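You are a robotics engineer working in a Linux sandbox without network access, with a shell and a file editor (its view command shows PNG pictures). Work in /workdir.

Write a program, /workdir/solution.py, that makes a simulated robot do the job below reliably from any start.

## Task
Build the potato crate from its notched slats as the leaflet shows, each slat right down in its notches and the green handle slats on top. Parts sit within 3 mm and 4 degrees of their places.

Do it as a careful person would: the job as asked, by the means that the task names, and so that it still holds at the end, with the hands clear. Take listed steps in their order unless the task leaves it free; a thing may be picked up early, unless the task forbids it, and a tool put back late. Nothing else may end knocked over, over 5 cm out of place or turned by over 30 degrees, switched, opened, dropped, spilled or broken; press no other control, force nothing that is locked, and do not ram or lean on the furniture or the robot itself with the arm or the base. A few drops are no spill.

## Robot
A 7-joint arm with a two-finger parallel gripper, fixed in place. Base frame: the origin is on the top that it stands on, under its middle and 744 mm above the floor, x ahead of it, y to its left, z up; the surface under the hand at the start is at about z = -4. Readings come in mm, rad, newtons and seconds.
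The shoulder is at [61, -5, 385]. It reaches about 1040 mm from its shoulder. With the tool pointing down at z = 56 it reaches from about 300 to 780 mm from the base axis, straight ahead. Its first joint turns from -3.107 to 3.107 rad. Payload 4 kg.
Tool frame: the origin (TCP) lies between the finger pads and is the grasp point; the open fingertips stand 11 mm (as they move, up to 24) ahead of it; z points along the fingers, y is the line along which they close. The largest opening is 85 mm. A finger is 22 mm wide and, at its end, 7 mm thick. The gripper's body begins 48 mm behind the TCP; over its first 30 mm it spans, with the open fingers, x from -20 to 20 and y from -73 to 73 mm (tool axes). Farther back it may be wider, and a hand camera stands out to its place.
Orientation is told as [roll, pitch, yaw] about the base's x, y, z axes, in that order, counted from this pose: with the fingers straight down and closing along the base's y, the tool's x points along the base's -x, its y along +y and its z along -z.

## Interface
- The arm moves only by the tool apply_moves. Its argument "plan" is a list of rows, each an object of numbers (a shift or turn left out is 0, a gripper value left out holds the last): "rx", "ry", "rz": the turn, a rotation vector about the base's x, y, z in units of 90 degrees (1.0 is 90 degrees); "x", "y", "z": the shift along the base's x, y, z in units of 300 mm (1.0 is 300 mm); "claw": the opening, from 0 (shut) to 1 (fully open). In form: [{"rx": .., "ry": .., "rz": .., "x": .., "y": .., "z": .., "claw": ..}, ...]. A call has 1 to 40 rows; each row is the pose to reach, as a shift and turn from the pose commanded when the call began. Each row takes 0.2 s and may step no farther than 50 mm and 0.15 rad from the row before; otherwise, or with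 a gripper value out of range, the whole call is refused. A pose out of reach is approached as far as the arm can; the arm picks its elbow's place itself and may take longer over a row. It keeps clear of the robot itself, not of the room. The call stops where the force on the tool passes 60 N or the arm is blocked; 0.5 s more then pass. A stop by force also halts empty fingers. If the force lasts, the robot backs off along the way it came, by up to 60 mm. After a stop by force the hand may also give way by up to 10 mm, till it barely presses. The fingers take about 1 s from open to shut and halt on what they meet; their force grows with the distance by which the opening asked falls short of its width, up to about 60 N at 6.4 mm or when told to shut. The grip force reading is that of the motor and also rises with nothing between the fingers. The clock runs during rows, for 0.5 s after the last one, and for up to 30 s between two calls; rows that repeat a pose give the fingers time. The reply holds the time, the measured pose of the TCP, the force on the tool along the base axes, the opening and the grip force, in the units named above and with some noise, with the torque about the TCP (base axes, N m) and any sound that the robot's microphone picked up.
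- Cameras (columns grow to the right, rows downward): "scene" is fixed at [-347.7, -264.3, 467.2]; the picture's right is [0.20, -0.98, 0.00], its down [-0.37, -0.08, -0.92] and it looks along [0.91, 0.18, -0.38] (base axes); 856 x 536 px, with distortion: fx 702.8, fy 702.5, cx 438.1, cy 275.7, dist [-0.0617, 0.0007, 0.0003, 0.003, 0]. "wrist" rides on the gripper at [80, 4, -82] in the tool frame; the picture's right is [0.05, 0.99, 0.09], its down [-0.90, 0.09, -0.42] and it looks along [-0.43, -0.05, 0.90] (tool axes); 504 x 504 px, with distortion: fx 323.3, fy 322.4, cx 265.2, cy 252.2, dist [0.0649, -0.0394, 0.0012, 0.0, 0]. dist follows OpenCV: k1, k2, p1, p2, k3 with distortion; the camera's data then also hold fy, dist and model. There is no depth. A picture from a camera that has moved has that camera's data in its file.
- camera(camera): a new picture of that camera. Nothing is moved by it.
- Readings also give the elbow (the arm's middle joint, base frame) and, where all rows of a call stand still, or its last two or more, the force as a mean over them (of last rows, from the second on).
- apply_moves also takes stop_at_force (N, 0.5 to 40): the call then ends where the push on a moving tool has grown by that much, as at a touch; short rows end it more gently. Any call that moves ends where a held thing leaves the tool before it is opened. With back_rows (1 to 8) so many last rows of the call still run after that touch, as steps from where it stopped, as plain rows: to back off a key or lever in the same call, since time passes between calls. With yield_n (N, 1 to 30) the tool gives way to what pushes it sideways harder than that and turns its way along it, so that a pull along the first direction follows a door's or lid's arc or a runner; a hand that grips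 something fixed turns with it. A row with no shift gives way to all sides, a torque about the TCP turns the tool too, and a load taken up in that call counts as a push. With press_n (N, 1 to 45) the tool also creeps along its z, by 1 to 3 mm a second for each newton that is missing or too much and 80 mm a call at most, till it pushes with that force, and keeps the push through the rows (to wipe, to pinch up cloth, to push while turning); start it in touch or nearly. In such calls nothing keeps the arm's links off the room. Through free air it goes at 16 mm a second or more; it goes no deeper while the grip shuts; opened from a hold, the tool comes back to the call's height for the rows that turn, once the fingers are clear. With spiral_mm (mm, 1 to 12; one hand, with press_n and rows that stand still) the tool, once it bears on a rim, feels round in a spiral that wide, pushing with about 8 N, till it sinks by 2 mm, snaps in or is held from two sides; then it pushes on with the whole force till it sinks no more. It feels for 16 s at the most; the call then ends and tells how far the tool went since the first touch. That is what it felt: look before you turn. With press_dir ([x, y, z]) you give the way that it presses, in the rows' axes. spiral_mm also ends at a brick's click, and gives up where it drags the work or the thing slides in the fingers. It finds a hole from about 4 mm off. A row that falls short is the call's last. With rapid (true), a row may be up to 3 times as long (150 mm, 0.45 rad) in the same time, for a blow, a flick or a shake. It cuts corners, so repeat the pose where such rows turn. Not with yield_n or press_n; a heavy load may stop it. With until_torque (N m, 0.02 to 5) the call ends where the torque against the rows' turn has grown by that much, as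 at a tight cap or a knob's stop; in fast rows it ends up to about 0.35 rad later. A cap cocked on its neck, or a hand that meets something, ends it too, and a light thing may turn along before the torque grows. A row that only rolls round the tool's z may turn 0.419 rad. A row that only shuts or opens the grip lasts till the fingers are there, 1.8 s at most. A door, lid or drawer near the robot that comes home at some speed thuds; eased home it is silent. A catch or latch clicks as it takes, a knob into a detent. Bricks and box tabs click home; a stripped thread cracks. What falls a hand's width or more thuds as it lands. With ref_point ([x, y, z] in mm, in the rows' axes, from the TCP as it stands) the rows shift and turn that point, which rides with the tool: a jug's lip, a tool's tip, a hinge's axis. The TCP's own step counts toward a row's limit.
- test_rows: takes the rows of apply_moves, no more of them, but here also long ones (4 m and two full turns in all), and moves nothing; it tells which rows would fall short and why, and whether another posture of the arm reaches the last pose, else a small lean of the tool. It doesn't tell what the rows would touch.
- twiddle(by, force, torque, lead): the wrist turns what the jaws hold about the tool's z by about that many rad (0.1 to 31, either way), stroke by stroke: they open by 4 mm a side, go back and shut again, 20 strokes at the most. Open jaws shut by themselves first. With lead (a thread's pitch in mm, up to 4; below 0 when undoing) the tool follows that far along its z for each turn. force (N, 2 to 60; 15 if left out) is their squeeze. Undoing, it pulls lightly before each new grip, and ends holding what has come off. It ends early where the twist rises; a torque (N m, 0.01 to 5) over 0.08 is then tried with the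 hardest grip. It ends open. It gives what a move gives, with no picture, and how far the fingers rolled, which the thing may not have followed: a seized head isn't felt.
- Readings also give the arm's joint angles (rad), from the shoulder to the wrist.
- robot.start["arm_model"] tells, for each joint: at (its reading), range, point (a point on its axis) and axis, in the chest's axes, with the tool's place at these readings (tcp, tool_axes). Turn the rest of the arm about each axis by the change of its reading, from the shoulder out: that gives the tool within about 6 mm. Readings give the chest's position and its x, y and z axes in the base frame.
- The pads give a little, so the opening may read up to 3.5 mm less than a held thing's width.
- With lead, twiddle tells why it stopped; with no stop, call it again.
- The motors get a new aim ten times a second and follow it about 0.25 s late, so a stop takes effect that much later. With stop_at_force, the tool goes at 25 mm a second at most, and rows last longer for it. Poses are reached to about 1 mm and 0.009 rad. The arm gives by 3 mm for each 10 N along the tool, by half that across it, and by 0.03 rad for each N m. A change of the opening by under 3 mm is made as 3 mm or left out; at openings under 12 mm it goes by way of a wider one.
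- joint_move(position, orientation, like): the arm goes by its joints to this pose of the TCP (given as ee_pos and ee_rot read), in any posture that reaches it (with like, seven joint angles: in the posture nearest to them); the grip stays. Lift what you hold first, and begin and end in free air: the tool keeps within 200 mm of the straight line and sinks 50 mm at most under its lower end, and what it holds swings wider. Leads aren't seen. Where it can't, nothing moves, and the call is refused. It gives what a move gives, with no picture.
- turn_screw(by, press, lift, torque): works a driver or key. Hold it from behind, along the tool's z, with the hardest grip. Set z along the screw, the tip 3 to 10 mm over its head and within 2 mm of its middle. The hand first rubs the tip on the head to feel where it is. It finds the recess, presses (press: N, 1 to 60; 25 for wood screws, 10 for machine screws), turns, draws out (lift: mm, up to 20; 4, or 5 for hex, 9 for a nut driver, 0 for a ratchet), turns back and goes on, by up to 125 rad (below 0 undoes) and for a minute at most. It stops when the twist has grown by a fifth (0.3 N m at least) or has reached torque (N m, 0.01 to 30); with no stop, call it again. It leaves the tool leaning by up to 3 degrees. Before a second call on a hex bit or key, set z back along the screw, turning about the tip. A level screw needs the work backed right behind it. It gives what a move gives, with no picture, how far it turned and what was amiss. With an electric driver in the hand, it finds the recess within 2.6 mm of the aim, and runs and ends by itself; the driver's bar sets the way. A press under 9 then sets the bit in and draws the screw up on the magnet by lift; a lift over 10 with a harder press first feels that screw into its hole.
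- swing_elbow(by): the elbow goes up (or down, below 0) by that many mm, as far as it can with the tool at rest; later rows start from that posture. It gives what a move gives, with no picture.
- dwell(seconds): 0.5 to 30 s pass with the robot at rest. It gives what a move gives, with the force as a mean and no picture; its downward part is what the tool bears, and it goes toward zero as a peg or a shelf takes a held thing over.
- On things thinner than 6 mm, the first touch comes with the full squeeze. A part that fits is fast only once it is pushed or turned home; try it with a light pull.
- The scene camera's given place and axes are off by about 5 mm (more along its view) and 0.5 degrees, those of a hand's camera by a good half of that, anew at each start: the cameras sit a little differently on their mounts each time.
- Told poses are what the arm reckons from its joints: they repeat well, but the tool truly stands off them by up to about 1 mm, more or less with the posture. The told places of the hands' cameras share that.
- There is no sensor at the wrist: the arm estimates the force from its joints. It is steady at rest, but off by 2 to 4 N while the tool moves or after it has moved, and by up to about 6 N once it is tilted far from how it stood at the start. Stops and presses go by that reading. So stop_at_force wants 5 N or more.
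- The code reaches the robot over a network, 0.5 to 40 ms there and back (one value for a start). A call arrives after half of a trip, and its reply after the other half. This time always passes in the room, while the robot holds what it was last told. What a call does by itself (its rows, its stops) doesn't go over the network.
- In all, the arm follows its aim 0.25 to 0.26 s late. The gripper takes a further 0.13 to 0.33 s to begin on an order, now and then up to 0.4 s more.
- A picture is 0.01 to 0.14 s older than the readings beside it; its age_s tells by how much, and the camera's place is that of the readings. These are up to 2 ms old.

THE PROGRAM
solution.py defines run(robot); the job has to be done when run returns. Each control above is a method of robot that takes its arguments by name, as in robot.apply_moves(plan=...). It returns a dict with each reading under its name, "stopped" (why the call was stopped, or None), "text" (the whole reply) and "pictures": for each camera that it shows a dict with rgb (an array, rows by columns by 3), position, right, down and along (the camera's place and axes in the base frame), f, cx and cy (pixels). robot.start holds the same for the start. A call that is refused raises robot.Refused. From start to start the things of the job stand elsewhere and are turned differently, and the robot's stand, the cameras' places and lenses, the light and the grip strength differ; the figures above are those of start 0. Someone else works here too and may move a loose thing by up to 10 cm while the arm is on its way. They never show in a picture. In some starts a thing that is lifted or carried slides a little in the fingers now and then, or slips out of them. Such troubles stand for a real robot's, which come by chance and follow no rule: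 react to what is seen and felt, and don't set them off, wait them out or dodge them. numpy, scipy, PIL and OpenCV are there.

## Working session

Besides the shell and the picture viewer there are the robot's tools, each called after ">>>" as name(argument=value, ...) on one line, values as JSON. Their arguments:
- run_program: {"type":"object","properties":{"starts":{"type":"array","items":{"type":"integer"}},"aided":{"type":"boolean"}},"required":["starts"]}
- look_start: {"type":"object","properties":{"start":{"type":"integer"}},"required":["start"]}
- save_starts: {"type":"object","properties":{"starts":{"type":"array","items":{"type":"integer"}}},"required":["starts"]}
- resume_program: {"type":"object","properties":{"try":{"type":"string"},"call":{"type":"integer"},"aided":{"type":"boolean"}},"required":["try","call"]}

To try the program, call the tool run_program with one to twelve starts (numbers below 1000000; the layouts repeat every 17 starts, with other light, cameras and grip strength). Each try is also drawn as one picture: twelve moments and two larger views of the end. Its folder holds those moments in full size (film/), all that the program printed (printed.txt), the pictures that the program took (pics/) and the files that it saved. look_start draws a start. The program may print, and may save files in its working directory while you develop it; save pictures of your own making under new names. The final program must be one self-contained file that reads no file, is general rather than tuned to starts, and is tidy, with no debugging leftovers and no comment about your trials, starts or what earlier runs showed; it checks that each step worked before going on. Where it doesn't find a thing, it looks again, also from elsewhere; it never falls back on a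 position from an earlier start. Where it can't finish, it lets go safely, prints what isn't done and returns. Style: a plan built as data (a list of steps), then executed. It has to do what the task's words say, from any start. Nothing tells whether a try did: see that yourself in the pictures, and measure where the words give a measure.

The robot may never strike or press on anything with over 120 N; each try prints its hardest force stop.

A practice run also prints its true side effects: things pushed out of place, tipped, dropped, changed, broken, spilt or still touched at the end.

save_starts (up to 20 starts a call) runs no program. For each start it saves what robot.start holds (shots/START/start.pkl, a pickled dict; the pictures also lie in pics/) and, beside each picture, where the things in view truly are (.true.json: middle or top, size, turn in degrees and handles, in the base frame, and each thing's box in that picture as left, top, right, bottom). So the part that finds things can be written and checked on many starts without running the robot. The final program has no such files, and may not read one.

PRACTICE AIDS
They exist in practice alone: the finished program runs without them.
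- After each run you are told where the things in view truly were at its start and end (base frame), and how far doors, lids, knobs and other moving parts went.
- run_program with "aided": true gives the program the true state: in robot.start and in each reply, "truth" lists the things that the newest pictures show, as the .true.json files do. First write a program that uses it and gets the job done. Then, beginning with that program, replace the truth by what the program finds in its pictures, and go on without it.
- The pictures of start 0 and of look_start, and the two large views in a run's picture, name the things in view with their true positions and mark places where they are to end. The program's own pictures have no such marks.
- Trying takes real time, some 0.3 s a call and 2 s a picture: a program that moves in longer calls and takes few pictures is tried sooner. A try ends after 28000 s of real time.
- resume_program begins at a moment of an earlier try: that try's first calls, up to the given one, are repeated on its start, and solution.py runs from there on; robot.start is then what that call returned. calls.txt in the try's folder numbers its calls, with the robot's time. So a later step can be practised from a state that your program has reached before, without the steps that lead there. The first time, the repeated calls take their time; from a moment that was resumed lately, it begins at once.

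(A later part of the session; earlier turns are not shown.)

```bash
cd /workdir && cat dev/p5_plan.py
```

```text
# ---------------------------------------------------------------- planning moves

HOVER = 46.0        # how far above its goal a slat is measured in the hand
SAG = 20.0          # room left under a carried slat, which may slide in the fingers
HANDY = 540.0       # the distance from the base at which the arm works best
STEEP = 0.15        # the least sine of the angle at which the fingers point down
STANCES = ("on edge", "on end", "flat")
HALF_TURNS = [np.diag(d) for d in ((1.0, 1, 1), (-1.0, -1, 1), (1.0, -1, -1), (-1.0, 1, -1))]


class Obstacles:
    """The table, fixed things and parts that the hand has to keep clear of."""

    def __init__(self, table, bodies):
        self.table, self.bodies = table, list(bodies)

    def without(self, *bodies):
        return Obstacles(self.table, [body for body in self.bodies if body not in bodies])

    def plus(self, body):
        return Obstacles(self.table, self.bodies + [body])

    def allow(self, balls, margin):
        points, need = balls[:, :3], balls[:, 3] + margin
        return ((points[:, 2] - self.table > need).all()
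                and all((body.distance(points) > need).all() for body in self.bodies))

    def allow_hand(self, tool, gap, margin=3.0):
        return reachable(tool) and self.allow(np.vstack([balls_at(tool, hand_balls(round(gap))), forearm_balls(tool)]),
                                              margin)

    def allow_approach(self, tool, gap):
        """Whether the open hand can come down to this pose, the last stretch along its fingers, and leave so."""
        poses = [tool.shifted(-back * tool.R[:, 2]) for back in np.linspace(0, APPROACH, 4)]
        return (all(self.allow_hand(pose, gap) for pose in poses)
                and all(self.allow_hand(pulled_into_reach(poses[-1].shifted(rise * UP)), gap) for rise in (25, 55, 90)))

    def route(self, start, end, balls, sag=0.0):
        """Poses from start to end that climb over whatever the balls, which ride with the tool, would meet."""
        stations = [upright(pose) for pose in (start, end) if leans_far(pose)]
        poses, heights = [start] + through([start, *stations, end], 25), []
        for pose in poses:
            raised = (pulled_into_reach(pose.shifted(rise * UP)) for rise in range(0, 420, 8))
            clear = next((pose for pose in raised if self.allow(balls_at(pose.shifted(-sag * UP), balls), 11)), None)
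            if clear is None:
                raise Surprise("no free way for the hand")
            heights.append(clear.p[2])
        heights = np.max([heights, heights[:1] + heights[:-1], heights[1:] + heights[-1:]], axis=0)
        heights = np.minimum(np.maximum.accumulate(heights), np.maximum.accumulate(heights[::-1])[::-1])
        raised = [pulled_into_reach(Pose(pose.p * FLAT + z * UP, pose.R)) for pose, z in zip(poses, heights)]
        return through([start, *raised, end], 42)

    def allow_shifts(self, slat, shifts):
        """Whether the slat can go through these shifts without pressing into what it lies near."""
        skin = slat.skin()
        limits = [(body, np.clip(body.distance(skin).min(), -body.spare - 4, 3) - 2) for body in self.bodies]
        steps = np.concatenate([spread(a, b, 10) for a, b in zip([np.zeros(3)] + shifts, shifts)])
        return all(body.distance(skin + step).min() > limit for step in steps for body, limit in limits)


@dataclass(eq=False)
class Grip:
    """A way to hold a slat: by its faces or by its long edges."""
    by_faces: bool
    frame: np.ndarray   # in the slat's axes: toward the camera, along the closing line, toward the hand
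    lean: float         # the hand's turn about the slat's length; the pads turn the slat along as they shut
    pitch: float        # the hand's turn about the closing line
    tcp: np.ndarray     # in the leaning frame
    width: float
    opening: float
    cost: float

    @cached_property
    def holding(self):
        """The tool's pose on the slat once the fingers are shut."""
        return Pose(self.frame @ self.tcp, self.frame @ turn(self.pitch * Y) @ DOWNWARD)

    @cached_property
    def reaching(self):
        """The tool's pose on the slat before the fingers shut."""
        return Pose(3 * self.frame[:, 2], turn(self.lean * self.frame[:, 0])) @ self.holding.shifted(-3 * self.frame[:, 2])

    @property
    def square(self):
        return self.by_faces and abs(self.pitch) < 0.3 and abs(self.tcp[0]) < 50


def grips(slat):
    """The ways to take the slat as it lies."""
    length, thick, tall = slat.half
    usual = {"long": 20, "short": 0, "handle": 12}[slat.kind]   # puts a notch or an end under the camera
    offsets = [usual + step for step in (0, -20, 22, -45, 45, -70, 70, -95, 95, -125) if abs(usual + step) < length - 8]
    pitches = (0, 0.25, -0.25, 0.5, -0.5, 0.75, -0.75, 1.0, -1.0)
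    found = []
    for by_faces, half_turn in itertools.product((True, False), HALF_TURNS):
        frame = half_turn if by_faces else half_turn @ turn(np.pi / 2 * X)
        ahead, across, back = (slat.pose.R @ frame).T
        width, depth, bites = (thick, tall, (34.5, 22)) if by_faces else (tall, thick, (2 * thick - 3.6, 7))
        leans = np.arange(-7, 8) * 0.07 if by_faces else (0, 0.13, -0.13)
        awkward = 0.5 * abs(wrap(bearing(ahead) - bearing(slat.pose.p)))
        for lean, pitch in itertools.product(leans, pitches):
            steepness = (back[2] * np.cos(lean) - across[2] * np.sin(lean)) * np.cos(pitch) + ahead[2] * np.sin(pitch)
            if steepness < STEEP:
                continue
            tips = fingertip_reach(2 * width) * np.cos(pitch) + 11 * abs(np.sin(pitch)) + 14 * abs(np.sin(lean))
            span = width * np.cos(lean) + (depth - 3) * abs(np.sin(lean))
            for offset, bite, play in itertools.product(offsets, bites, (8, 3.6)):
                cost = (awkward + 6 * abs(lean) + 3 * abs(pitch) + 3 * (1 - steepness) + abs(offset - usual) / 25
                        + 1.5 * (bite < bites[0]) + (play < 8))
                found.append(Grip(by_faces, frame, lean, pitch, np.array([offset, 0, depth - bite + tips]),
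                                  2 * width, 2 * (span + play), cost))
    return found


def way_out(slat, grip, obstacles):
    """Shifts of the hand after which the gripped slat can rise freely, or None."""
    tool = slat.pose @ grip.reaching
    gripped = replace(slat, pose=tool @ grip.holding.inverse())
    if not obstacles.without(*(body for body in obstacles.bodies if body.spare)).allow(as_balls(gripped.skin()), -4):
        return None
    sideways = [[6 * UP, 6 * UP + far * compass(angle)] for far in (25, 60) for angle in np.arange(8) * np.pi / 4]
    for shifts in [[20 * UP], [-45 * tool.R[:, 2]]] + sideways:
        if (all(obstacles.allow_hand(tool.shifted(shift), grip.width, 2) for shift in shifts)
                and obstacles.allow_shifts(gripped, shifts + [shifts[-1] + 130 * UP])):
            return shifts
    return None


def alike_poses(kind, poses):
    """The poses in which a slat of this kind fills the same places."""
    half_turns = HALF_TURNS[:2] if kind == "handle" else HALF_TURNS
    return [Pose(pose.p, pose.R @ half_turn) for pose in poses for half_turn in half_turns]


def handiest_goal(start, holding, width, goals, obstacles):
    """The goal that a slat which is held so is brought to most easily from the tool's start; or None."""
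    ends = [(goal, goal @ holding) for goal in goals if goal.R[2] @ holding.R[:, 2] < -STEEP]
    ends = [(abs(norm(goal.p[:2]) - HANDY) / 40 + abs(twist(end)) + 0.5 * abs(twist(end) - twist(start)), goal, end)
            for goal, end in ends if reachable(end) and reachable(end.shifted(HOVER * UP))]
    return next((goal for _, goal, end in sorted(ends, key=first)[:12] if obstacles.allow_approach(end, width + 10)), None)


@dataclass(eq=False)
class Move:
    slat: Part
    grip: Grip
    way_out: list
    goal: Pose


def plan_move(slat, goals, obstacles, suits):
    """The handiest way to bring the slat to one of the goals with a grip that suits; or None."""
    obstacles, goals = obstacles.without(slat), alike_poses(slat.kind, goals)
    ups = np.array([goal.R[2] for goal in goals]).reshape(-1, 3)
    endings = [(-(ups @ grip.holding.R[:, 2]).min(initial=0), grip) for grip in grips(slat)]
    for steepness, grip in sorted(endings, key=lambda ending: ending[1].cost - 6 * ending[0]):
        if steepness > STEEP and suits(grip):
            start = slat.pose @ grip.reaching
            goal = (obstacles.plus(slat).allow_approach(start, grip.opening)
                    and handiest_goal(start, grip.holding, grip.width, goals, obstacles))
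            shifts = goal and way_out(slat, grip, obstacles)
            if shifts:
                return Move(slat, grip, shifts, goal)
    return None


@dataclass(eq=False)
class Drag:
    slat: Part
    tool: Pose
    shift: np.ndarray


def plan_drag(slat, board, obstacles, suits):
    """A way to draw the slat into the open, or into easy reach, with the shut fingertips pressed on it; or None."""
    obstacles = obstacles.without(slat)
    beside = obstacles.without(board).bodies

    def room(shift):
        free = np.min([np.minimum(body.distance(slat.core() + shift), 110) for body in beside], axis=0).mean()
        return free - max(abs(norm((slat.pose.p + shift) * FLAT) - HANDY) - 140, 0)

    shifts = [far * compass(angle) for far in (25, 50, 80, 125) for angle in np.arange(16) * np.pi / 8]
    shifts = [shift for shift in shifts if room(shift) > room(0) + 4 and obstacles.allow_shifts(slat, [shift])]
    axis = 1 + np.abs(slat.pose.R[2, 1:]).argmax()
    top = np.sign(slat.pose.R[2, axis]) * slat.half[axis] * np.eye(3)[axis]
    leans = [np.zeros(3)] + [lean * compass(angle) for lean in (0.3, 0.6) for angle in np.arange(8) * np.pi / 4]
    headings = bearing(slat.pose.p) + np.array(sorted(np.arange(-5, 6) * np.pi / 8, key=abs))
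    for offset, lean, heading in itertools.product((0, 25, -25, 55, -55, 80, -80), leans, headings):
        R = turn(lean) @ turn(heading * UP) @ DOWNWARD
        tips = slat.pose.out(top + offset * X) + (np.abs(R[2, :2]) @ [11, 7]) * UP
        tool = Pose(tips - fingertip_reach(0) * R[:, 2], R)
        if suits(tool) and obstacles.allow_approach(tool, 0):
            for shift in sorted(shifts, key=room, reverse=True):
                if all(obstacles.allow_approach(tool.shifted(share * shift), 0) for share in (1, 0.66, 0.33)):
                    return Drag(slat, tool, shift)
    return None


def fixtures(board):
    """The board, the robot's stand, the leaflet that leans behind the board, and where walls may be."""
    length, width, _ = board.half
    leaflet = board.pose @ Pose((width + 6) * Y, turn(-0.36 * X)) @ Pose(np.array([0, 60.0, 140]), np.eye(3))
    walls = [Block(board.pose @ Pose(middle, np.eye(3)), (900, 900, 900), spare=60)
             for middle in ((width + 1070) * Y, (length + 1120) * X, -(length + 1120) * X)]
    return [board, STAND, Block(leaflet, (290, 60, 145), spare=60)] + walls


def crate_distance(crate, points):
    """How far the points are from the room that the finished crate fills."""
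    return box_distance(crate.pose.into(points), crate.scale * crate_shape(tuple(PLAN)).bounds).min()


def spare_places(slat, stance, board, crate, obstacles):
    """Free poses in this stance, on the board or on the table in front of it, from which the slat can be retaken."""
    tilts, height, pitches = {
        "on edge": ([np.zeros(3)], slat.half[2], [0]),
        "on end": ([np.pi / 2 * Y, -np.pi / 2 * Y], slat.half[0], [0.75, -0.75]),
        "flat": ([np.pi / 2 * X, -np.pi / 2 * X], slat.half[1], [0.6, -0.6]),
    }[stance]
    _, width, top = board.half
    rows = [(0, top), (-80, top), (-width - 50, -top)] + [(-width - 120, -top)] * (stance != "on end")
    obstacles, places = obstacles.without(slat), []
    for x, (y, level), k, tilt in itertools.product(range(-360, 361, 45), rows, range(8), tilts):
        place = board.pose @ Pose(np.array([x, y, level + height]), turn(k * np.pi / 4 * UP) @ turn(tilt))
        skin = replace(slat, pose=place).skin()
        overhang = (np.abs(board.pose.into(skin)) - board.half)[:, :2].max(1)
        side = turn(-tilt * X)
        holdings = (Pose(18 * side[:, 2], side @ turn(pitch * Y) @ DOWNWARD) for pitch in pitches)
        supported = overhang.max() < -5 if level > 0 else 20 < overhang.min() and overhang.max() < 200
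        if (supported and norm(skin * FLAT).min() > FOOT_RADIUS + 50 and crate_distance(crate, skin) > 85
                and all(body.distance(skin).min() > 40 - body.spare / 2 for body in obstacles.without(board).bodies)
                and any(obstacles.allow_approach(place @ holding, 30) for holding in holdings)
                and misplacement(slat, place) > 40):
            places.append(place)
    return places
```

```bash
cd /workdir && cat dev/p6_job.py
```

```text
# ---------------------------------------------------------------- the job

WORK_MIDDLE = np.array([540.0, 20.0, 30.0])
OVERVIEWS = [[((-60, -150, 490), -1.3), ((100, -90, 450), -0.4), ((80, 130, 450), 0.5), ((-100, 150, 490), 1.4)],
             [((20, 260, 400), 0.9), ((170, 40, 400), 0.0), ((40, -240, 400), -0.9), ((-20, 0, 520), 0.0)]]
ALL_ROUND = [(90, 0, 350), (-10, 120, 350), (-40, 0, 380), (-10, -120, 350)]
CLOSE_ROUND = [(20, 150, 250), (130, 0, 260), (20, -150, 250)]
SQUARE_ROLLS = (0, np.pi / 2)
SLANTED_ROLLS = [k * np.pi / 12 for k in range(12) if k % 6]
SEATED = 3.5    # a slat's notches are this near their places, or else a whole notch depth off
TOUCH = 10.0    # N
PATIENCE = 6    # how often the same thing may go wrong in one step


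def on_edge(slat):
    return abs(slat.pose.R[2, 2]) > 0.99


def resting(part):
    """How far a part at rest may be off along and about its own axes."""
    if part.kind == "crate":
        return SLIDING
    vertical = np.abs(part.pose.R[2]) > 0.95
    return np.concatenate([np.where(vertical, 1.0, 10.0), np.where(vertical, 0.1, 0.02)])


class Job:
    """What is known of the room, and the actions that build the crate."""

    def __init__(self, robot):
        self.arm = Arm(robot)
        self.crate, self.board, self.loose = None, None, []
        self.load = None        # the move whose slat is in the hand
        self.holding = None     # the tool's pose on that slat
        self.tried = []         # the tool's poses at the slats since one was last seated

    @property
    def parts(self):
        return [self.crate] + self.loose

    @property
    def scene(self):
        """What may hide a part: the others, and the board's rim."""
        return self.parts + [Block(self.board.pose.shifted(-3 * UP), self.board.half - 3 * FLAT)]

    @property
    def steps_left(self):
        return [step for step in PLAN if not self.crate or step not in self.crate.steps]

    @property
    def missing(self):
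        return list((Counter(map(first, self.steps_left)) - Counter(slat.kind for slat in self.loose)).elements())

    @property
    def obstacles(self):
        if not self.board:
            return Obstacles(WORK_MIDDLE[2], [STAND])
        return Obstacles(self.board.pose.p[2] - self.board.half[2], self.parts + fixtures(self.board))

    def all_but(self, part):
        return [other for other in self.scene if other is not part]

    def seat(self, step):
        return self.crate.pose @ seat_pose(*step, self.crate.scale)

    # ------------------------------------------------------------ looking

    def travel(self, pose, shifts=()):
        """Brings the hand and its load to the pose, beginning with these shifts; by way of home if the joints jam."""
        arm, balls = self.arm, hand_balls(round(self.arm.gap))
        if self.load:
            balls = np.concatenate([balls, as_balls(replace(self.load.slat, pose=self.holding.inverse()).skin())])
        for from_home in (arm.contorted and not shifts, True):
            if from_home:
                arm.go_home()
            elif not shifts and arm.pose.R[2, 2] < -0.85:
                arm.raise_elbow()
            corners = [arm.pose] + [arm.pose.shifted(shift) for shift in shifts if not from_home]
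            route = through(corners, 15) + self.obstacles.route(corners[-1], pose, balls, SAG if self.load else 0)
            arrived = arm.follow(route)
            self.check_load()
            if arrived and (from_home or self.load or not arm.contorted):
                return
            if arm.readings["stopped"]:
                arm.retrace(route)
                break
        raise Surprise("the hand was held up on its way")

    def look(self, target, offset, heading=None):
        """A picture of the target from about that far off it, or from the nearest place that the hand can get to."""
        obstacles = self.obstacles
        for shift in sorted(itertools.product(range(-300, 301, 30), range(-300, 301, 30), range(0, 121, 40)), key=norm):
            eye = target + offset + shift
            pose = self.arm.aimed(eye, target, bearing(eye - SHOULDER) if heading is None else heading)
            if norm(wrist(pose)) > NEAREST + 50 and norm(pose.p[:2]) > 300 and obstacles.allow_hand(pose, OPEN, 30):
                self.travel(pose)
                self.arm.set_gap(OPEN)
                return self.arm.look()
        raise Surprise("no place to look from")

    def look_round(self, target, offsets):
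        """Pictures of the target from those of these offsets (outward, left, up) that the hand gets to."""
        views = []
        for offset in offsets:
            with suppress(Surprise):
                views.append(self.look(target, turn(bearing(target) * UP) @ offset))
            if self.arm.readings["stopped"]:
                raise Surprise("the hand met something")
        return views

    def survey(self):
        """Finds the crate's bottom, the board and the slats, and calibrates the camera on them."""
        mount, views = self.arm.mount, []
        for overview in OVERVIEWS:
            views += [self.look(WORK_MIDDLE, offset, heading) for offset, heading in overview]
            self.crate = find_crate(views, mount)
            if self.crate:
                break
        else:
            raise GiveUp("the crate's bottom was not found")
        crate = self.crate
        self.loose, self.board = [], find_board(crate, [crate], views)
        along, across, _ = self.board.pose.R.T
        for k, distance in enumerate((-390, -290, -190, -60, 60, 190, 290, 390)):
            views.append(self.look(self.board.pose.p + distance * along + 45 * UP, 55 * (-1) ** k * across + 310 * UP))
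        views += [self.look(crate.pose.p + 40 * UP, turn(bearing(crate.pose.p) * UP) @ [40, 100 * side, 240],
                            bearing(crate.pose.p) + 1.4 * side) for side in (1, -1)]
        fit([crate], [LEVEL], views, radii=(10, 8, 6, 4, 3, 2, 1.5), sizing=True, mount=mount)
        if not (Evidence(crate, views).clear and Evidence(crate, views[-2:]).sound):
            raise Surprise("the pictures of the crate's bottom disagree")
        mount.grey, self.board = board_tint(crate, views), find_board(crate, [crate], views)
        self.find_missing(views, lambda points: np.abs(points[..., 2] - crate.pose.p[2] - 25) < 45,
                          [(SQUARE_ROLLS, effort) for effort in (40, 60, 60, 250)])
        fit(self.parts, [LEVEL] + [ANY_WAY] * len(self.loose), views, radii=(3, 2, 1.5), sizing=True, mount=mount)
        self.board = find_board(crate, self.parts, views)

    def find_missing(self, views, within, passes):
        for rolls, effort in passes:
            if self.missing and len(views) > 1:
                self.loose += find_slats(self.missing, views, self.scene, self.crate.scale, within, rolls, effort)

    def refit(self, part, views, doubt=None):
        """A copy of the part fitted to the views, and what they say of it."""
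        fitted, others = replace(part), self.all_but(part)
        fit([fitted], [resting(part) if doubt is None else doubt], views, others)
        return fitted, Evidence(fitted, views, others)

    def review(self, views, *subjects):
        """Measures the subjects anew and follows what else has shifted. Returns the parts that aren't there."""
        gone = []
        for part in self.parts:
            before = Evidence(part, views, self.scene)
            if part in subjects or (before.telling and not before.sound):
                fitted, evidence = self.refit(part, views)
                if evidence.sound and (part in subjects or evidence.edges > before.edges + 0.15):
                    part.pose = fitted.pose
                elif evidence.refuted or part in subjects:
                    gone.append(part)
        return gone

    def expect(self, views, *subjects):
        gone = self.review(views, *subjects)
        if gone:
            raise Surprise(f"a part ({gone[0].kind}) is not where it was", gone[0])

    def search(self, near):
        """Looks round, first near that place, till the crate and all slats are accounted for."""
        length, width, _ = self.board.half
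        places = [self.board.pose.out(np.array([x, y, 30.0])) for x, y in
                  [(0, 0), (-250, 0), (250, 0), (-length - 60, 0), (length + 60, 0),
                   (-170, -width - 90), (170, -width - 90), (-300, width + 50), (300, width + 50)]]
        views = []
        for place in [near * FLAT + places[0] * UP] + sorted(places, key=lambda place: norm(place - near)):
            fresh = self.look_round(place, ALL_ROUND)
            views = views[-8:] + fresh
            if self.crate in self.review(fresh):
                self.find_crate_again()
            self.check_seats(fresh)
            gone = self.review(fresh)
            self.loose = [slat for slat in self.loose if slat not in gone]
            self.find_missing(views, lambda points: (norm(points - place) < 380) & (points[..., 2] > place[2] - 45),
                              [(SQUARE_ROLLS, 60), (SLANTED_ROLLS, 40)])
            self.count_seated()
            if not self.missing:
                return

    def find_crate_again(self):
        views = [self.look(self.crate.pose.p + 30 * UP, offset, heading) for offset, heading in OVERVIEWS[0]]
        reach = range(-120, 121, 5)
        guess = search_near(self.crate, (reach, reach, [0]), np.outer(np.arange(-0.6, 0.61, 0.05), UP), views, ())
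        fit([guess], [SLIDING], views, radii=(10, 8, 6, 4, 3, 2))
        if not Evidence(guess, views).plausible:
            raise GiveUp("the crate is no longer as it was built")
        self.crate.pose = guess.pose

    def check_seats(self, views):
        """Takes back a step of the top layer whose slat is not seated, and looks for missing slats in the next seats."""
        crate = self.crate
        top = [step for step in crate.steps if step[1] == crate.steps[-1][1]]
        for step in top + [step for step in self.steps_left if step[1] == self.steps_left[0][1]]:
            rest = replace(crate, steps=tuple(other for other in crate.steps if other != step))
            slat = Part(step[0], self.seat(step), crate.scale)
            fit([slat], [(3, 3, 3, 0.05, 0.05, 0.05)], views, [rest] + self.loose)
            evidence = Evidence(slat, views, [rest] + self.loose)
            if step in top:
                if evidence.refuted or (evidence.certain and misplacement(slat, self.seat(step)) > SEATED + 2):
                    crate.steps = rest.steps
            elif evidence.certain and slat.kind in self.missing and apart(slat, self.loose):
                self.loose.append(slat)

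    def count_seated(self):
        """Counts loose slats that are right down in the next notches as built."""
        for step, slat in itertools.product(self.steps_left, list(self.loose)):
            if slat.kind == step[0] and step[1] == self.steps_left[0][1] and misplacement(slat, self.seat(step)) < SEATED:
                self.loose.remove(slat)
                self.crate.steps, self.tried = self.crate.steps + (step,), []
                if not self.steps_left:
                    return

    # ------------------------------------------------------------ handling

    def examine(self, slat):
        """Measures a slat from above, and from all round unless it clearly stands on its edge. Returns the views."""
        heading = min((bearing(side * slat.pose.R[:, 0]) for side in (1, -1)),
                      key=lambda angle: abs(wrap(angle - bearing(slat.pose.p - SHOULDER))))
        views = [self.look(slat.pose.p, 310 * UP, heading)] if on_edge(slat) else []
        if not views or not self.refit(slat, views)[1].clear:
            views += self.look_round(slat.pose.p, CLOSE_ROUND)
        self.expect(views, slat)
        return views

    def pick(self, move, views):
        slat, grip = move.slat, move.grip
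        tool = slat.pose @ grip.reaching
        self.tried.append(tool)
        self.arm.set_gap(grip.opening)
        self.travel(tool.shifted(-APPROACH * tool.R[:, 2]))
        close_up = self.arm.look()
        fitted, _ = self.refit(slat, views + [close_up])
        if misplacement(fitted, slat.pose) > 5 or Evidence(fitted, [close_up], self.all_but(slat)).doubtful:
            raise Surprise("the slat has moved", slat)
        slat.pose = fitted.pose
        tool = slat.pose @ grip.reaching
        self.arm.follow(between(tool.shifted(-APPROACH * tool.R[:, 2]), tool, 10), stop_at_force=TOUCH)
        if norm(self.arm.pose.p - tool.p) > 4:
            raise Surprise("the fingers met something", slat)
        self.arm.set_gap(0)
        if abs(self.arm.gap + 1 - grip.width) > 4:
            self.arm.set_gap(grip.opening)
            raise Surprise("the fingers did not shut on the slat", slat)
        self.loose.remove(slat)
        self.load, self.holding = move, grip.holding

    def check_load(self):
        if self.load and self.arm.gap < self.load.grip.width - 6:
            self.load = None
            raise Surprise("the slat slipped out of the fingers")

    def carry(self, goal, shifts):
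        self.travel((goal @ self.holding).shifted(HOVER * UP), shifts)

    def measure_load(self):
        """Measures how the slat sits in the fingers, and the crate if that is in the picture too."""
        view, tool = self.arm.look(), self.arm.pose
        slat = find_in_hand(replace(self.load.slat, pose=tool @ self.holding.inverse()), tool, view)
        self.holding = slat.pose.inverse() @ tool
        crate = replace(self.crate)
        fit([crate], [(0.6, 0.6, 0.3, 1e-4, 1e-4, 0.003)], [view], [slat] + self.loose, radii=(4, 3, 2, 1.5, 1))
        evidence = Evidence(crate, [view], [slat] + self.loose)
        if evidence.edges > 0.55 and norm(crate.pose.p - tool.p) < 300:
            self.crate.pose = crate.pose
        return evidence

    def lower(self, goal, beyond, pace):
        """Lowers the held slat till it bears, at most that far beyond the goal. Returns the hand's height there."""
        target = goal @ self.holding
        if self.arm.go(target.shifted(28 * UP)):
            self.arm.go(target.shifted(-beyond * UP), pace, stop_at_force=TOUCH)
        self.check_load()
        return self.arm.pose.p[2]

    def sink_in(self, goal):
        """Lowers the held slat into notches and settles it there. Returns whether it is right down."""
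        target, touch = goal @ self.holding, self.lower(goal, beyond=4, pace=4)
        self.arm.go(Pose(target.p * FLAT + (touch + 0.5) * UP, target.R))
        self.check_load()
        if touch - target.p[2] > SEATED:
            self.measure_load()
        return touch - (goal @ self.holding).p[2] < SEATED + 1

    def release(self):
        slat, width = self.load.slat, self.load.grip.width
        slat.pose = self.arm.pose @ self.holding.inverse()
        self.loose.append(slat)
        self.load = None
        self.arm.set_gap(width + 11)
        self.arm.draw_back()
        return slat

    def put_in(self, move, views):
        """Seats a slat in the notches of the plan's next step and checks it there."""
        step = self.steps_left[0]
        self.pick(move, views)
        half_turn = self.seat(step).inverse() @ move.goal
        self.carry(move.goal, move.way_out)
        for along, across in ((0, 0), (0, 0), (3, 0), (-3, 0), (0, 2.5), (0, -2.5)):
            if self.measure_load().doubtful:
                raise Surprise("the crate has moved", self.crate)
            if self.sink_in(self.seat(step) @ half_turn.shifted([along, across, 0])):
                break
            self.arm.go(self.arm.pose.shifted(25 * UP))
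        else:
            raise Surprise("the slat does not go into its notches", self.crate)
        slat = self.release()
        views = [self.look(slat.pose.p, side * slat.pose.R[:, 1] + 40 * unit(slat.pose.p * FLAT) + 260 * UP)
                 for side in (90, -90)]
        slat.pose = self.refit(slat, views, ANY_WAY)[0].pose
        self.expect(views, self.crate, slat)
        self.count_seated()

    def put_down(self, goal, shifts=()):
        self.carry(goal, shifts)
        self.measure_load()
        if self.lower(goal, beyond=25, pace=2.5) - (goal @ self.holding).p[2] > 12:
            raise Surprise("the slat does not get down to the table")
        self.arm.go(self.arm.pose.shifted(2.5 * UP))
        slat = self.release()
        slat.pose = goal
        if self.refit(slat, [self.arm.look()])[1].doubtful:
            raise Surprise("the slat did not stay as it was put down", slat)

    def put_aside(self, move, views):
        self.pick(move, views)
        self.put_down(move.goal, move.way_out)

    def drag(self, drag, _):
        slat, tool = drag.slat, drag.tool
        self.tried.append(tool)
        self.arm.set_gap(0)
        self.travel(tool.shifted(-APPROACH * tool.R[:, 2]))
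        self.arm.go(tool.shifted(5 * tool.R[:, 2]), pace=4, stop_at_force=6)
        self.arm.go(self.arm.pose.shifted(drag.shift), pace=5, press_n=TOUCH, press_dir=(-UP).tolist())
        self.arm.draw_back()
        self.loose.remove(slat)
        self.search(slat.pose.p + drag.shift)

    def free_hand(self):
        """Puts down what the hand holds, on the free table if it can, and draws the hand back."""
        if self.load:
            slat, width = self.load.slat, self.load.grip.width
            self.arm.go_home()
            for places in [*self.spare_places(slat), [slat.pose]]:
                with suppress(Surprise):
                    self.check_load()
                    goal = handiest_goal(HOME, self.holding, width, alike_poses(slat.kind, places), self.obstacles)
                    if self.load and goal:
                        self.put_down(goal)
        if self.load:
            self.arm.go(self.arm.pose.shifted(-HOME.p * UP), pace=5, stop_at_force=TOUCH)
            self.release()
        self.arm.draw_back()
        self.arm.go_home()

    # ------------------------------------------------------------ deciding

    def untried(self, tool):
        """Whether the hand has not gone to this pose in vain twice already."""
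        changes = [pose_change(tool, other) for other in self.tried]
        return sum(norm(change[:3]) < 15 and norm(change[3:]) < 0.2 for change in changes) < 2

    def spare_places(self, slat):
        return (spare_places(slat, stance, self.board, self.crate, self.obstacles) for stance in STANCES)

    def blocks_seat(self, slat):
        step = self.steps_left[0]
        seated = Part(step[0], self.seat(step), slat.scale).skin()
        return any(slat.distance(seated + rise * UP).min() < 2 for rise in (0, 40, 80))

    def plan_in(self, slat):
        step = self.steps_left[0]
        if slat.kind != step[0] or any(self.blocks_seat(other) for other in self.loose if other is not slat):
            return None
        return plan_move(slat, [self.seat(step)], self.obstacles,
                         lambda grip: grip.square and self.untried(slat.pose @ grip.reaching))

    def plan_aside(self, slat):
        moves = (plan_move(slat, places, self.obstacles, lambda grip: self.untried(slat.pose @ grip.reaching))
                 for places in self.spare_places(slat))
        return next(filter(None, moves), None)

    def plan_drag(self, slat):
        return plan_drag(slat, self.board, self.obstacles, self.untried)

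    def in_the_way(self, slat):
        """Whether the slat lies on the crate, or so near that the growing walls would shut it in."""
        distance = crate_distance(self.crate, slat.skin())
        if distance < 3 or not on_edge(slat):
            return distance < 80
        step = next(step for step in self.steps_left if step[0] == slat.kind)
        grown = replace(self.crate, steps=tuple(PLAN[:PLAN.index(step)]))
        return (distance < 40 and step != self.steps_left[0]
                and not plan_move(slat, [self.seat(step)], Obstacles(self.obstacles.table, [grown]),
                                  lambda grip: grip.square and grip.cost < 2.7))

    def advance(self):
        """Does the next thing that brings the plan's next step nearer."""
        kind = self.steps_left[0][0]
        slats = sorted(self.loose, key=lambda slat: norm((slat.pose.p - self.crate.pose.p) * FLAT))
        for wanted in (list(filter(self.in_the_way, slats)), [slat for slat in slats if slat.kind == kind]):
            beside = [slat for slat in slats
                      if slat not in wanted and any(slat.distance(other.skin()).min() < 45 for other in wanted)]
            for plan, act, candidates in ((self.plan_in, self.put_in, wanted),
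                                          (self.plan_aside, self.put_aside, wanted + beside),
                                          (self.plan_drag, self.drag, wanted + beside)):
                for slat in filter(plan, candidates):
                    views = self.examine(slat)
                    action = plan(slat)
                    if action:
                        return act(action, views)
            if any(map(self.blocks_seat, slats)):
                raise Surprise("the fingers cannot get at a slat on the crate", next(filter(self.blocks_seat, slats)))
        raise Surprise(f"the fingers cannot get at a {kind} slat")

    def build(self):
        self.arm.go_home()
        surveyed, doubt, setbacks = False, None, Counter()
        for _ in range(9 * len(PLAN)):
            try:
                if not surveyed:
                    self.survey()
                    surveyed, doubt = True, self.crate.pose.p if self.missing else None
                elif doubt is not None or not self.steps_left:
                    self.search(self.crate.pose.p if doubt is None else doubt)
                    doubt = None
                    if not self.steps_left:
                        return
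                else:
                    self.advance()
            except Surprise as surprise:
                setback = str(surprise), len(self.steps_left)
                setbacks[setback] += 1
                if setbacks[setback] > PATIENCE:
                    raise GiveUp(surprise) from None
                print(f"Looking again: {surprise}.")
                doubt = (surprise.part or self.arm).pose.p
                self.free_hand()
                self.loose = [slat for slat in self.loose if slat is not surprise.part]
        raise GiveUp("too many attempts have failed")


def run(robot):
    job = Job(robot)
    try:
        job.build()
        print("The crate is built.")
    except (GiveUp, robot.Refused) as reason:
        left = ", ".join(f"{kind} slat of layer {layer}" for kind, layer, _ in job.steps_left)
        print(f"Stopped: {reason}. Not done: {left or 'the last check'}.")
    with suppress(robot.Refused):
        job.free_hand()
```

>>> run_program(starts=[36,37,38,51,68,85], aided=true)

```text
start 36: the program ran to its end; ended at 891 s after 541 calls; force stops 0; side effects: none; picture: runs/024_start36/film.png
truly, at the start (base frame, mm): slatted bottom middle [513.0, 24.0, 31.0], turned -32.0 degrees; short slat middle [271.0, 217.0, 31.0], turned 56.0 degrees; short slat middle [308.0, 193.0, 31.0], turned 56.0 degrees; long slat middle [778.0, -158.0, 31.0], turned 56.0 degrees; long slat middle [741.0, -133.0, 31.0], turned 56.0 degrees; short slat middle [345.0, 168.0, 31.0], turned 56.0 degrees; short slat middle [382.0, 143.0, 31.0], turned 56.0 degrees; long slat middle [704.0, -108.0, 31.0], turned 56.0 degrees; long slat middle [667.0, -84.0, 31.0], turned 56.0 degrees; handle slat middle [234.0, 242.0,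 37.0], turned 56.0 degrees; handle slat middle [455.0, -69.0, 37.0], turned -34.0 degrees; crate parts board middle [515.0, 19.0, 4.0], turned -34.0 degrees
truly, at the end (base frame, mm): slatted bottom middle [499.0, 39.0, 31.0], turned -35.0 degrees; short slat middle [414.0, 99.0, 113.0], turned 55.0 degrees; short slat middle [584.0, -21.0, 113.0], turned 55.0 degrees; long slat middle [459.0, -18.0, 140.0], turned 145.0 degrees; long slat middle [539.0, 96.0, 86.0], turned -35.0 degrees; short slat middle [414.0, 99.0, 58.0], turned 55.0 degrees; short slat middle [584.0, -21.0, 58.0], turned 55.0 degrees; long slat middle [539.0, 96.0, 140.0], turned -35.0 degrees; long slat middle [459.0, -18.0, 86.0], turned -35.0 degrees; handle slat middle [414.0, 99.0, 173.0], turned 55.0 degrees; handle slat middle [584.0, -21.0, 173.0], turned 55.0 degrees; crate parts board middle [515.0, 19.0, 4.0], turned -34.0 degrees; leaflet middle [666.0, 264.0, 131.0], turned -37.0 degrees
The crate is built.

start 37: the program ran to its end; ended at 598 s after 362 calls; force stops 0; side effects: none; picture: runs/024_start37/film.png
truly, at the start (base frame, mm): slatted bottom middle [536.0, 41.0, 27.0], turned -133.0 degrees; short slat middle [759.0, 250.0, 27.0], turned -49.0 degrees; short slat middle [725.0, 220.0, 27.0], turned -49.0 degrees; long slat middle [215.0, -196.0, 27.0], turned -79.0 degrees; long slat middle [295.0, -116.0, 27.0], turned -49.0 degrees; short slat middle [691.0, 191.0, 27.0], turned -49.0 degrees; short slat middle [657.0, 161.0, 27.0], turned -49.0 degrees; long slat middle [329.0, -87.0, 27.0], turned -49.0 degrees; long slat middle [363.0, -57.0, 27.0], turned -49.0 degrees; handle slat middle [793.0, 279.0, 33.0], turned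 -49.0 degrees; handle slat middle [433.0, 144.0, 33.0], turned -139.0 degrees; crate parts board middle [503.0, 65.0, 0.0], turned -139.0 degrees
truly, at the end (base frame, mm): slatted bottom middle [537.0, 42.0, 27.0], turned -133.0 degrees; short slat middle [609.0, 118.0, 109.0], turned -43.0 degrees; short slat middle [466.0, -32.0, 109.0], turned -43.0 degrees; long slat middle [588.0, -5.0, 136.0], turned 46.0 degrees; long slat middle [486.0, 91.0, 81.0], turned 47.0 degrees; short slat middle [608.0, 118.0, 54.0], turned -43.0 degrees; short slat middle [466.0, -33.0, 54.0], turned -43.0 degrees; long slat middle [588.0, -5.0, 81.0], turned 47.0 degrees; long slat middle [486.0, 92.0, 136.0], turned -134.0 degrees; handle slat middle [609.0, 119.0, 169.0], turned -44.0 degrees; handle slat middle [465.0, -32.0, 169.0], turned 137.0 degrees; crate parts board middle [503.0, 65.0, 0.0], turned -139.0 degrees; leaflet middle [700.0, -143.0, 127.0], turned -137.0 degrees
The crate is built.

start 38: the program ran to its end; ended at 923 s after 563 calls; force stops 0; side effects: none; picture: runs/024_start38/film.png
truly, at the start (base frame, mm): slatted bottom middle [513.0, 131.0, 27.0], turned -128.0 degrees; short slat middle [703.0, 378.0, 27.0], turned -38.0 degrees; short slat middle [676.0, 343.0, 27.0], turned -38.0 degrees; long slat middle [280.0, -93.0, 27.0], turned -45.0 degrees; long slat middle [324.0, -67.0, 27.0], turned -38.0 degrees; short slat middle [649.0, 308.0, 27.0], turned -38.0 degrees; short slat middle [622.0, 273.0, 27.0], turned -38.0 degrees; long slat middle [351.0, -32.0, 27.0], turned -38.0 degrees; long slat middle [378.0, 4.0, 27.0], turned -38.0 degrees; handle slat middle [730.0, 413.0, 33.0], turned -38.0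 degrees; handle slat middle [405.0, 214.0, 33.0], turned -128.0 degrees; leaflet middle [713.0, -13.0, 126.0], turned -126.0 degrees; crate parts board middle [490.0, 149.0, -1.0], turned -128.0 degrees
truly, at the end (base frame, mm): slatted bottom middle [460.0, 74.0, 27.0], turned -140.0 degrees; short slat middle [545.0, 143.0, 112.0], turned -50.0 degrees; short slat middle [377.0, 5.0, 112.0], turned -50.0 degrees; long slat middle [508.0, 18.0, 140.0], turned 40.0 degrees; long slat middle [414.0, 130.0, 83.0], turned 40.0 degrees; short slat middle [544.0, 143.0, 55.0], turned -50.0 degrees; short slat middle [377.0, 5.0, 55.0], turned -50.0 degrees; long slat middle [507.0, 18.0, 83.0], turned 40.0 degrees; long slat middle [414.0, 131.0, 140.0], turned -140.0 degrees; handle slat middle [544.0, 144.0, 175.0], turned -50.0 degrees; handle slat middle [378.0, 5.0, 175.0], turned 129.0 degrees; leaflet middle [713.0, -13.0, 126.0], turned -126.0 degrees; crate parts board middle [490.0, 149.0, -1.0], turned -128.0 degrees
The crate is built.

start 51: the program ran to its end; ended at 1162 s after 697 calls; force stops 0; side effects: none; picture: runs/024_start51/film.png
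truly, at the start (base frame, mm): slatted bottom middle [535.0, 64.0, 30.0], turned -129.0 degrees; short slat middle [783.0, 271.0, 30.0], turned -48.0 degrees; short slat middle [751.0, 242.0, 30.0], turned -48.0 degrees; long slat middle [205.0, -195.0, 3.0], turned 132.0 degrees; long slat middle [324.0, -135.0, 30.0], turned 146.0 degrees; short slat middle [700.0, 242.0, 30.0], turned 127.0 degrees; short slat middle [686.0, 184.0, 30.0], turned -48.0 degrees; long slat middle [370.0, -59.0, 30.0], turned -48.0 degrees; long slat middle [402.0, -30.0, 30.0], turned -48.0 degrees; handle slat middle [816.0, 300.0, 36.0], turned -48.0 degrees; handle slat middle [463.0, 171.0, 36.0], turned -138.0 degrees; crate parts board middle [536.0, 90.0, 1.0], turned -138.0 degrees; leaflet middle [708.0, -127.0, 128.0], turned -138.0 degrees
truly, at the end (base frame, mm): slatted bottom middle [536.0, 65.0, 30.0], turned -129.0 degrees; short slat middle [606.0, 150.0, 59.0], turned -39.0 degrees; short slat middle [468.0, -22.0, 116.0], turned -39.0 degrees; long slat middle [479.0, 111.0, 145.0], turned 51.0 degrees; long slat middle [479.0, 110.0, 88.0], turned -129.0 degrees; short slat middle [607.0, 150.0, 116.0], turned -39.0 degrees; short slat middle [467.0, -22.0, 59.0], turned -39.0 degrees; long slat middle [595.0, 18.0, 88.0], turned 51.0 degrees; long slat middle [596.0, 17.0, 145.0], turned -129.0 degrees; handle slat middle [607.0, 150.0, 180.0], turned -39.0 degrees; handle slat middle [468.0, -22.0, 180.0], turned 141.0 degrees; leaflet middle [708.0, -127.0, 128.0], turned -138.0 degrees; crate parts board middle [536.0, 90.0, 1.0], turned -138.0 degrees
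The crate is built.

start 68: the program ran to its end; ended at 2127 s after 1059 calls; force stops 0; side effects: crate slat20 on the floor; picture: runs/024_start68/film.png
truly, at the start (base frame, mm): slatted bottom middle [535.0, 64.0, 30.0], turned -129.0 degrees; short slat middle [783.0, 271.0, 30.0], turned -48.0 degrees; short slat middle [751.0, 242.0, 30.0], turned -48.0 degrees; long slat middle [203.0, -198.0, 3.0], turned 130.0 degrees; long slat middle [324.0, -135.0, 30.0], turned 146.0 degrees; short slat middle [700.0, 242.0, 30.0], turned 127.0 degrees; short slat middle [686.0, 184.0, 30.0], turned -48.0 degrees; long slat middle [370.0, -59.0, 30.0], turned -48.0 degrees; long slat middle [402.0, -30.0, 30.0], turned -48.0 degrees; handle slat middle [816.0, 300.0, 36.0], turned -48.0 degrees; handle slat middle [463.0, 171.0, 36.0], turned -138.0 degrees; leaflet middle [708.0, -127.0, 128.0], turned -138.0 degrees; crate parts board middle [536.0, 90.0, 1.0], turned -138.0 degrees
truly, at the end (base frame, mm): slatted bottom middle [534.0, 63.0, 30.0], turned -129.0 degrees; short slat middle [603.0, 147.0, 116.0], turned -39.0 degrees; short slat middle [464.0, -24.0, 116.0], turned -39.0 degrees; long slat middle [-128.0, 977.0, -737.0], turned -66.0 degrees; long slat middle [592.0, 15.0, 145.0], turned -129.0 degrees; short slat middle [603.0, 148.0, 59.0], turned 141.0 degrees; short slat middle [464.0, -24.0, 59.0], turned -39.0 degrees; long slat middle [592.0, 15.0, 88.0], turned 51.0 degrees; long slat middle [476.0, 109.0, 88.0], turned 51.0 degrees; handle slat middle [816.0, 300.0, 36.0], turned -48.0 degrees; handle slat middle [414.0, 357.0, 25.0], turned -136.0 degrees; leaflet middle [708.0, -127.0, 128.0], turned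 -138.0 degrees; crate parts board middle [536.0, 90.0, 1.0], turned -138.0 degrees
Stopped: the fingers cannot get at a long slat. Not done: long slat of layer 4, handle slat of layer 5, handle slat of layer 5.

start 85: the program ran to its end; ended at 750 s after 467 calls; force stops 0; side effects: none; picture: runs/024_start85/film.png
truly, at the start (base frame, mm): slatted bottom middle [535.0, 64.0, 30.0], turned -129.0 degrees; short slat middle [783.0, 271.0, 30.0], turned -48.0 degrees; short slat middle [751.0, 242.0, 30.0], turned -48.0 degrees; long slat middle [212.0, -190.0, 3.0], turned 129.0 degrees; long slat middle [324.0, -135.0, 30.0], turned 146.0 degrees; short slat middle [700.0, 242.0, 30.0], turned 127.0 degrees; short slat middle [686.0, 184.0, 30.0], turned -48.0 degrees; long slat middle [370.0, -59.0, 30.0], turned -48.0 degrees; long slat middle [402.0, -30.0, 30.0], turned -48.0 degrees; handle slat middle [816.0, 300.0, 36.0], turned -48.0 degrees; handle slat middle [463.0, 171.0, 36.0], turned -138.0 degrees; leaflet middle [708.0, -127.0, 128.0], turned -138.0 degrees
truly, at the end (base frame, mm): slatted bottom middle [535.0, 64.0, 30.0], turned -129.0 degrees; short slat middle [466.0, -22.0, 116.0], turned -39.0 degrees; short slat middle [531.0, 364.0, 95.0], turned 132.0 degrees; long slat middle [212.0, -190.0, 3.0], turned 129.0 degrees; long slat middle [324.0, -135.0, 30.0], turned 146.0 degrees; short slat middle [605.0, 150.0, 59.0], turned 141.0 degrees; short slat middle [466.0, -22.0, 59.0], turned -39.0 degrees; long slat middle [593.0, 17.0, 88.0], turned 51.0 degrees; long slat middle [478.0, 110.0, 88.0], turned 51.0 degrees; handle slat middle [816.0, 300.0, 36.0], turned -48.0 degrees; handle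 slat middle [416.0, 355.0, 25.0], turned -138.0 degrees; leaflet middle [708.0, -127.0, 128.0], turned -138.0 degrees; crate parts board middle [536.0, 90.0, 1.0], turned -138.0 degrees
Stopped: a part (long) is not where it was. Not done: short slat of layer 3, long slat of layer 4, long slat of layer 4, handle slat of layer 5, handle slat of layer 5.
```

```bash
cd /workdir && cat dev/ev.sh && dev/ev.sh 024
```

```text
#!/bin/sh
# one line of events a run
for d in $(ls -d /workdir/runs/$1_start* | sort -t t -k3 -n); do printf "%s: " $(basename $d); grep -E "FORCED|> (put_down|drag|put_in|find_crate)|PRINT|Error" $d/log.txt | sed -E 's/^ *[0-9]+ //; s/FORCED DROP (.).*/D\1/; s/> put_down P\[ *[-0-9.]+ +[-0-9.]+ +([0-9]+).*/aside\1/; s/> drag.*/DRAG/; s/> put_in.*/i/; s/PRINT Looking again: the slat slipped.*/s/; s/PRINT Looking again: (.*)\./[\1]/; s/PRINT //' | uniq -c | sed -E 's/^ *1 //; s/^ *([0-9]+) /\1x/' | tr '\n' ' ' | cut -c1-900; echo; done
024_start36: aside25 Dh s aside25 Dh s 3xi [FAKE crate 61] Dl s > find_crate_again i Dl s i Dl s aside19 i Dl s i [FAKE crate 69] [the crate has moved] aside31 > find_crate_again i Dl s aside125 5xi [FAKE long 76] [the hand was held up on its way] 4xi The crate is built. 

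024_start37: i Ds s i Ds s i Dl s aside120 4xi Ds s 2xi aside14 Dl [the hand was held up on its way] aside14 3xi The crate is built. 

024_start38: i Ds s i [FAKE short 67] [the slat has moved] i Ds s 2xi Ds s i Ds s 2xi Dl s i Dl s i Dl s aside125 i [FAKE long 32] [the slat has moved] i [FAKE long 49] [the slat has moved] 4xi s i [FAKE crate 73] [the crate has moved] aside15 > find_crate_again 5xi The crate is built. 

024_start51: aside24 aside18 Dl s aside131 2xi Ds s i [FAKE short 10] [the slat has moved] 2xi Dl s 2xi [FAKE long 31] [the slat has moved] i [FAKE crate 66] [the crate has moved] aside18 > find_crate_again i [FAKE crate 44] [the crate has moved] aside29 > find_crate_again i DRAG aside106 Ds s aside94 i Ds s i Ds s i Ds s i [FAKE short 53] [the slat has moved] aside18 2xi aside131 3xi The crate is built. 

024_start68: aside24 aside18 i s i Ds s i Ds s aside94 5xi Ds s i [FAKE short 64] [the slat has moved] 2xi [FAKE long 54] [the slat has moved] i Dl s i aside130 Dl s aside130 [FAKE long 71] [the slat has moved] 3x[the fingers cannot get at a long slat] [a part (long) is not where it was] 3x[the fingers cannot get at a long slat] Stopped: the fingers cannot get at a long slat. Not done: long slat of layer 4, handle slat of layer 5, handle slat of layer 5. 

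024_start85: [FAKE crate 41] aside24 [a part (crate) is not where it was] > find_crate_again aside18 i s 2xi Ds s i Ds s 2xi s 3xi s [FAKE short 59] [the slat has moved] aside94 i 6x[a part (long) is not where it was] Stopped: a part (long) is not where it was. Not done: short slat of layer 3, long slat of layer 4, long slat of layer 4, handle slat of layer 5, handle slat of layer 5. 
```

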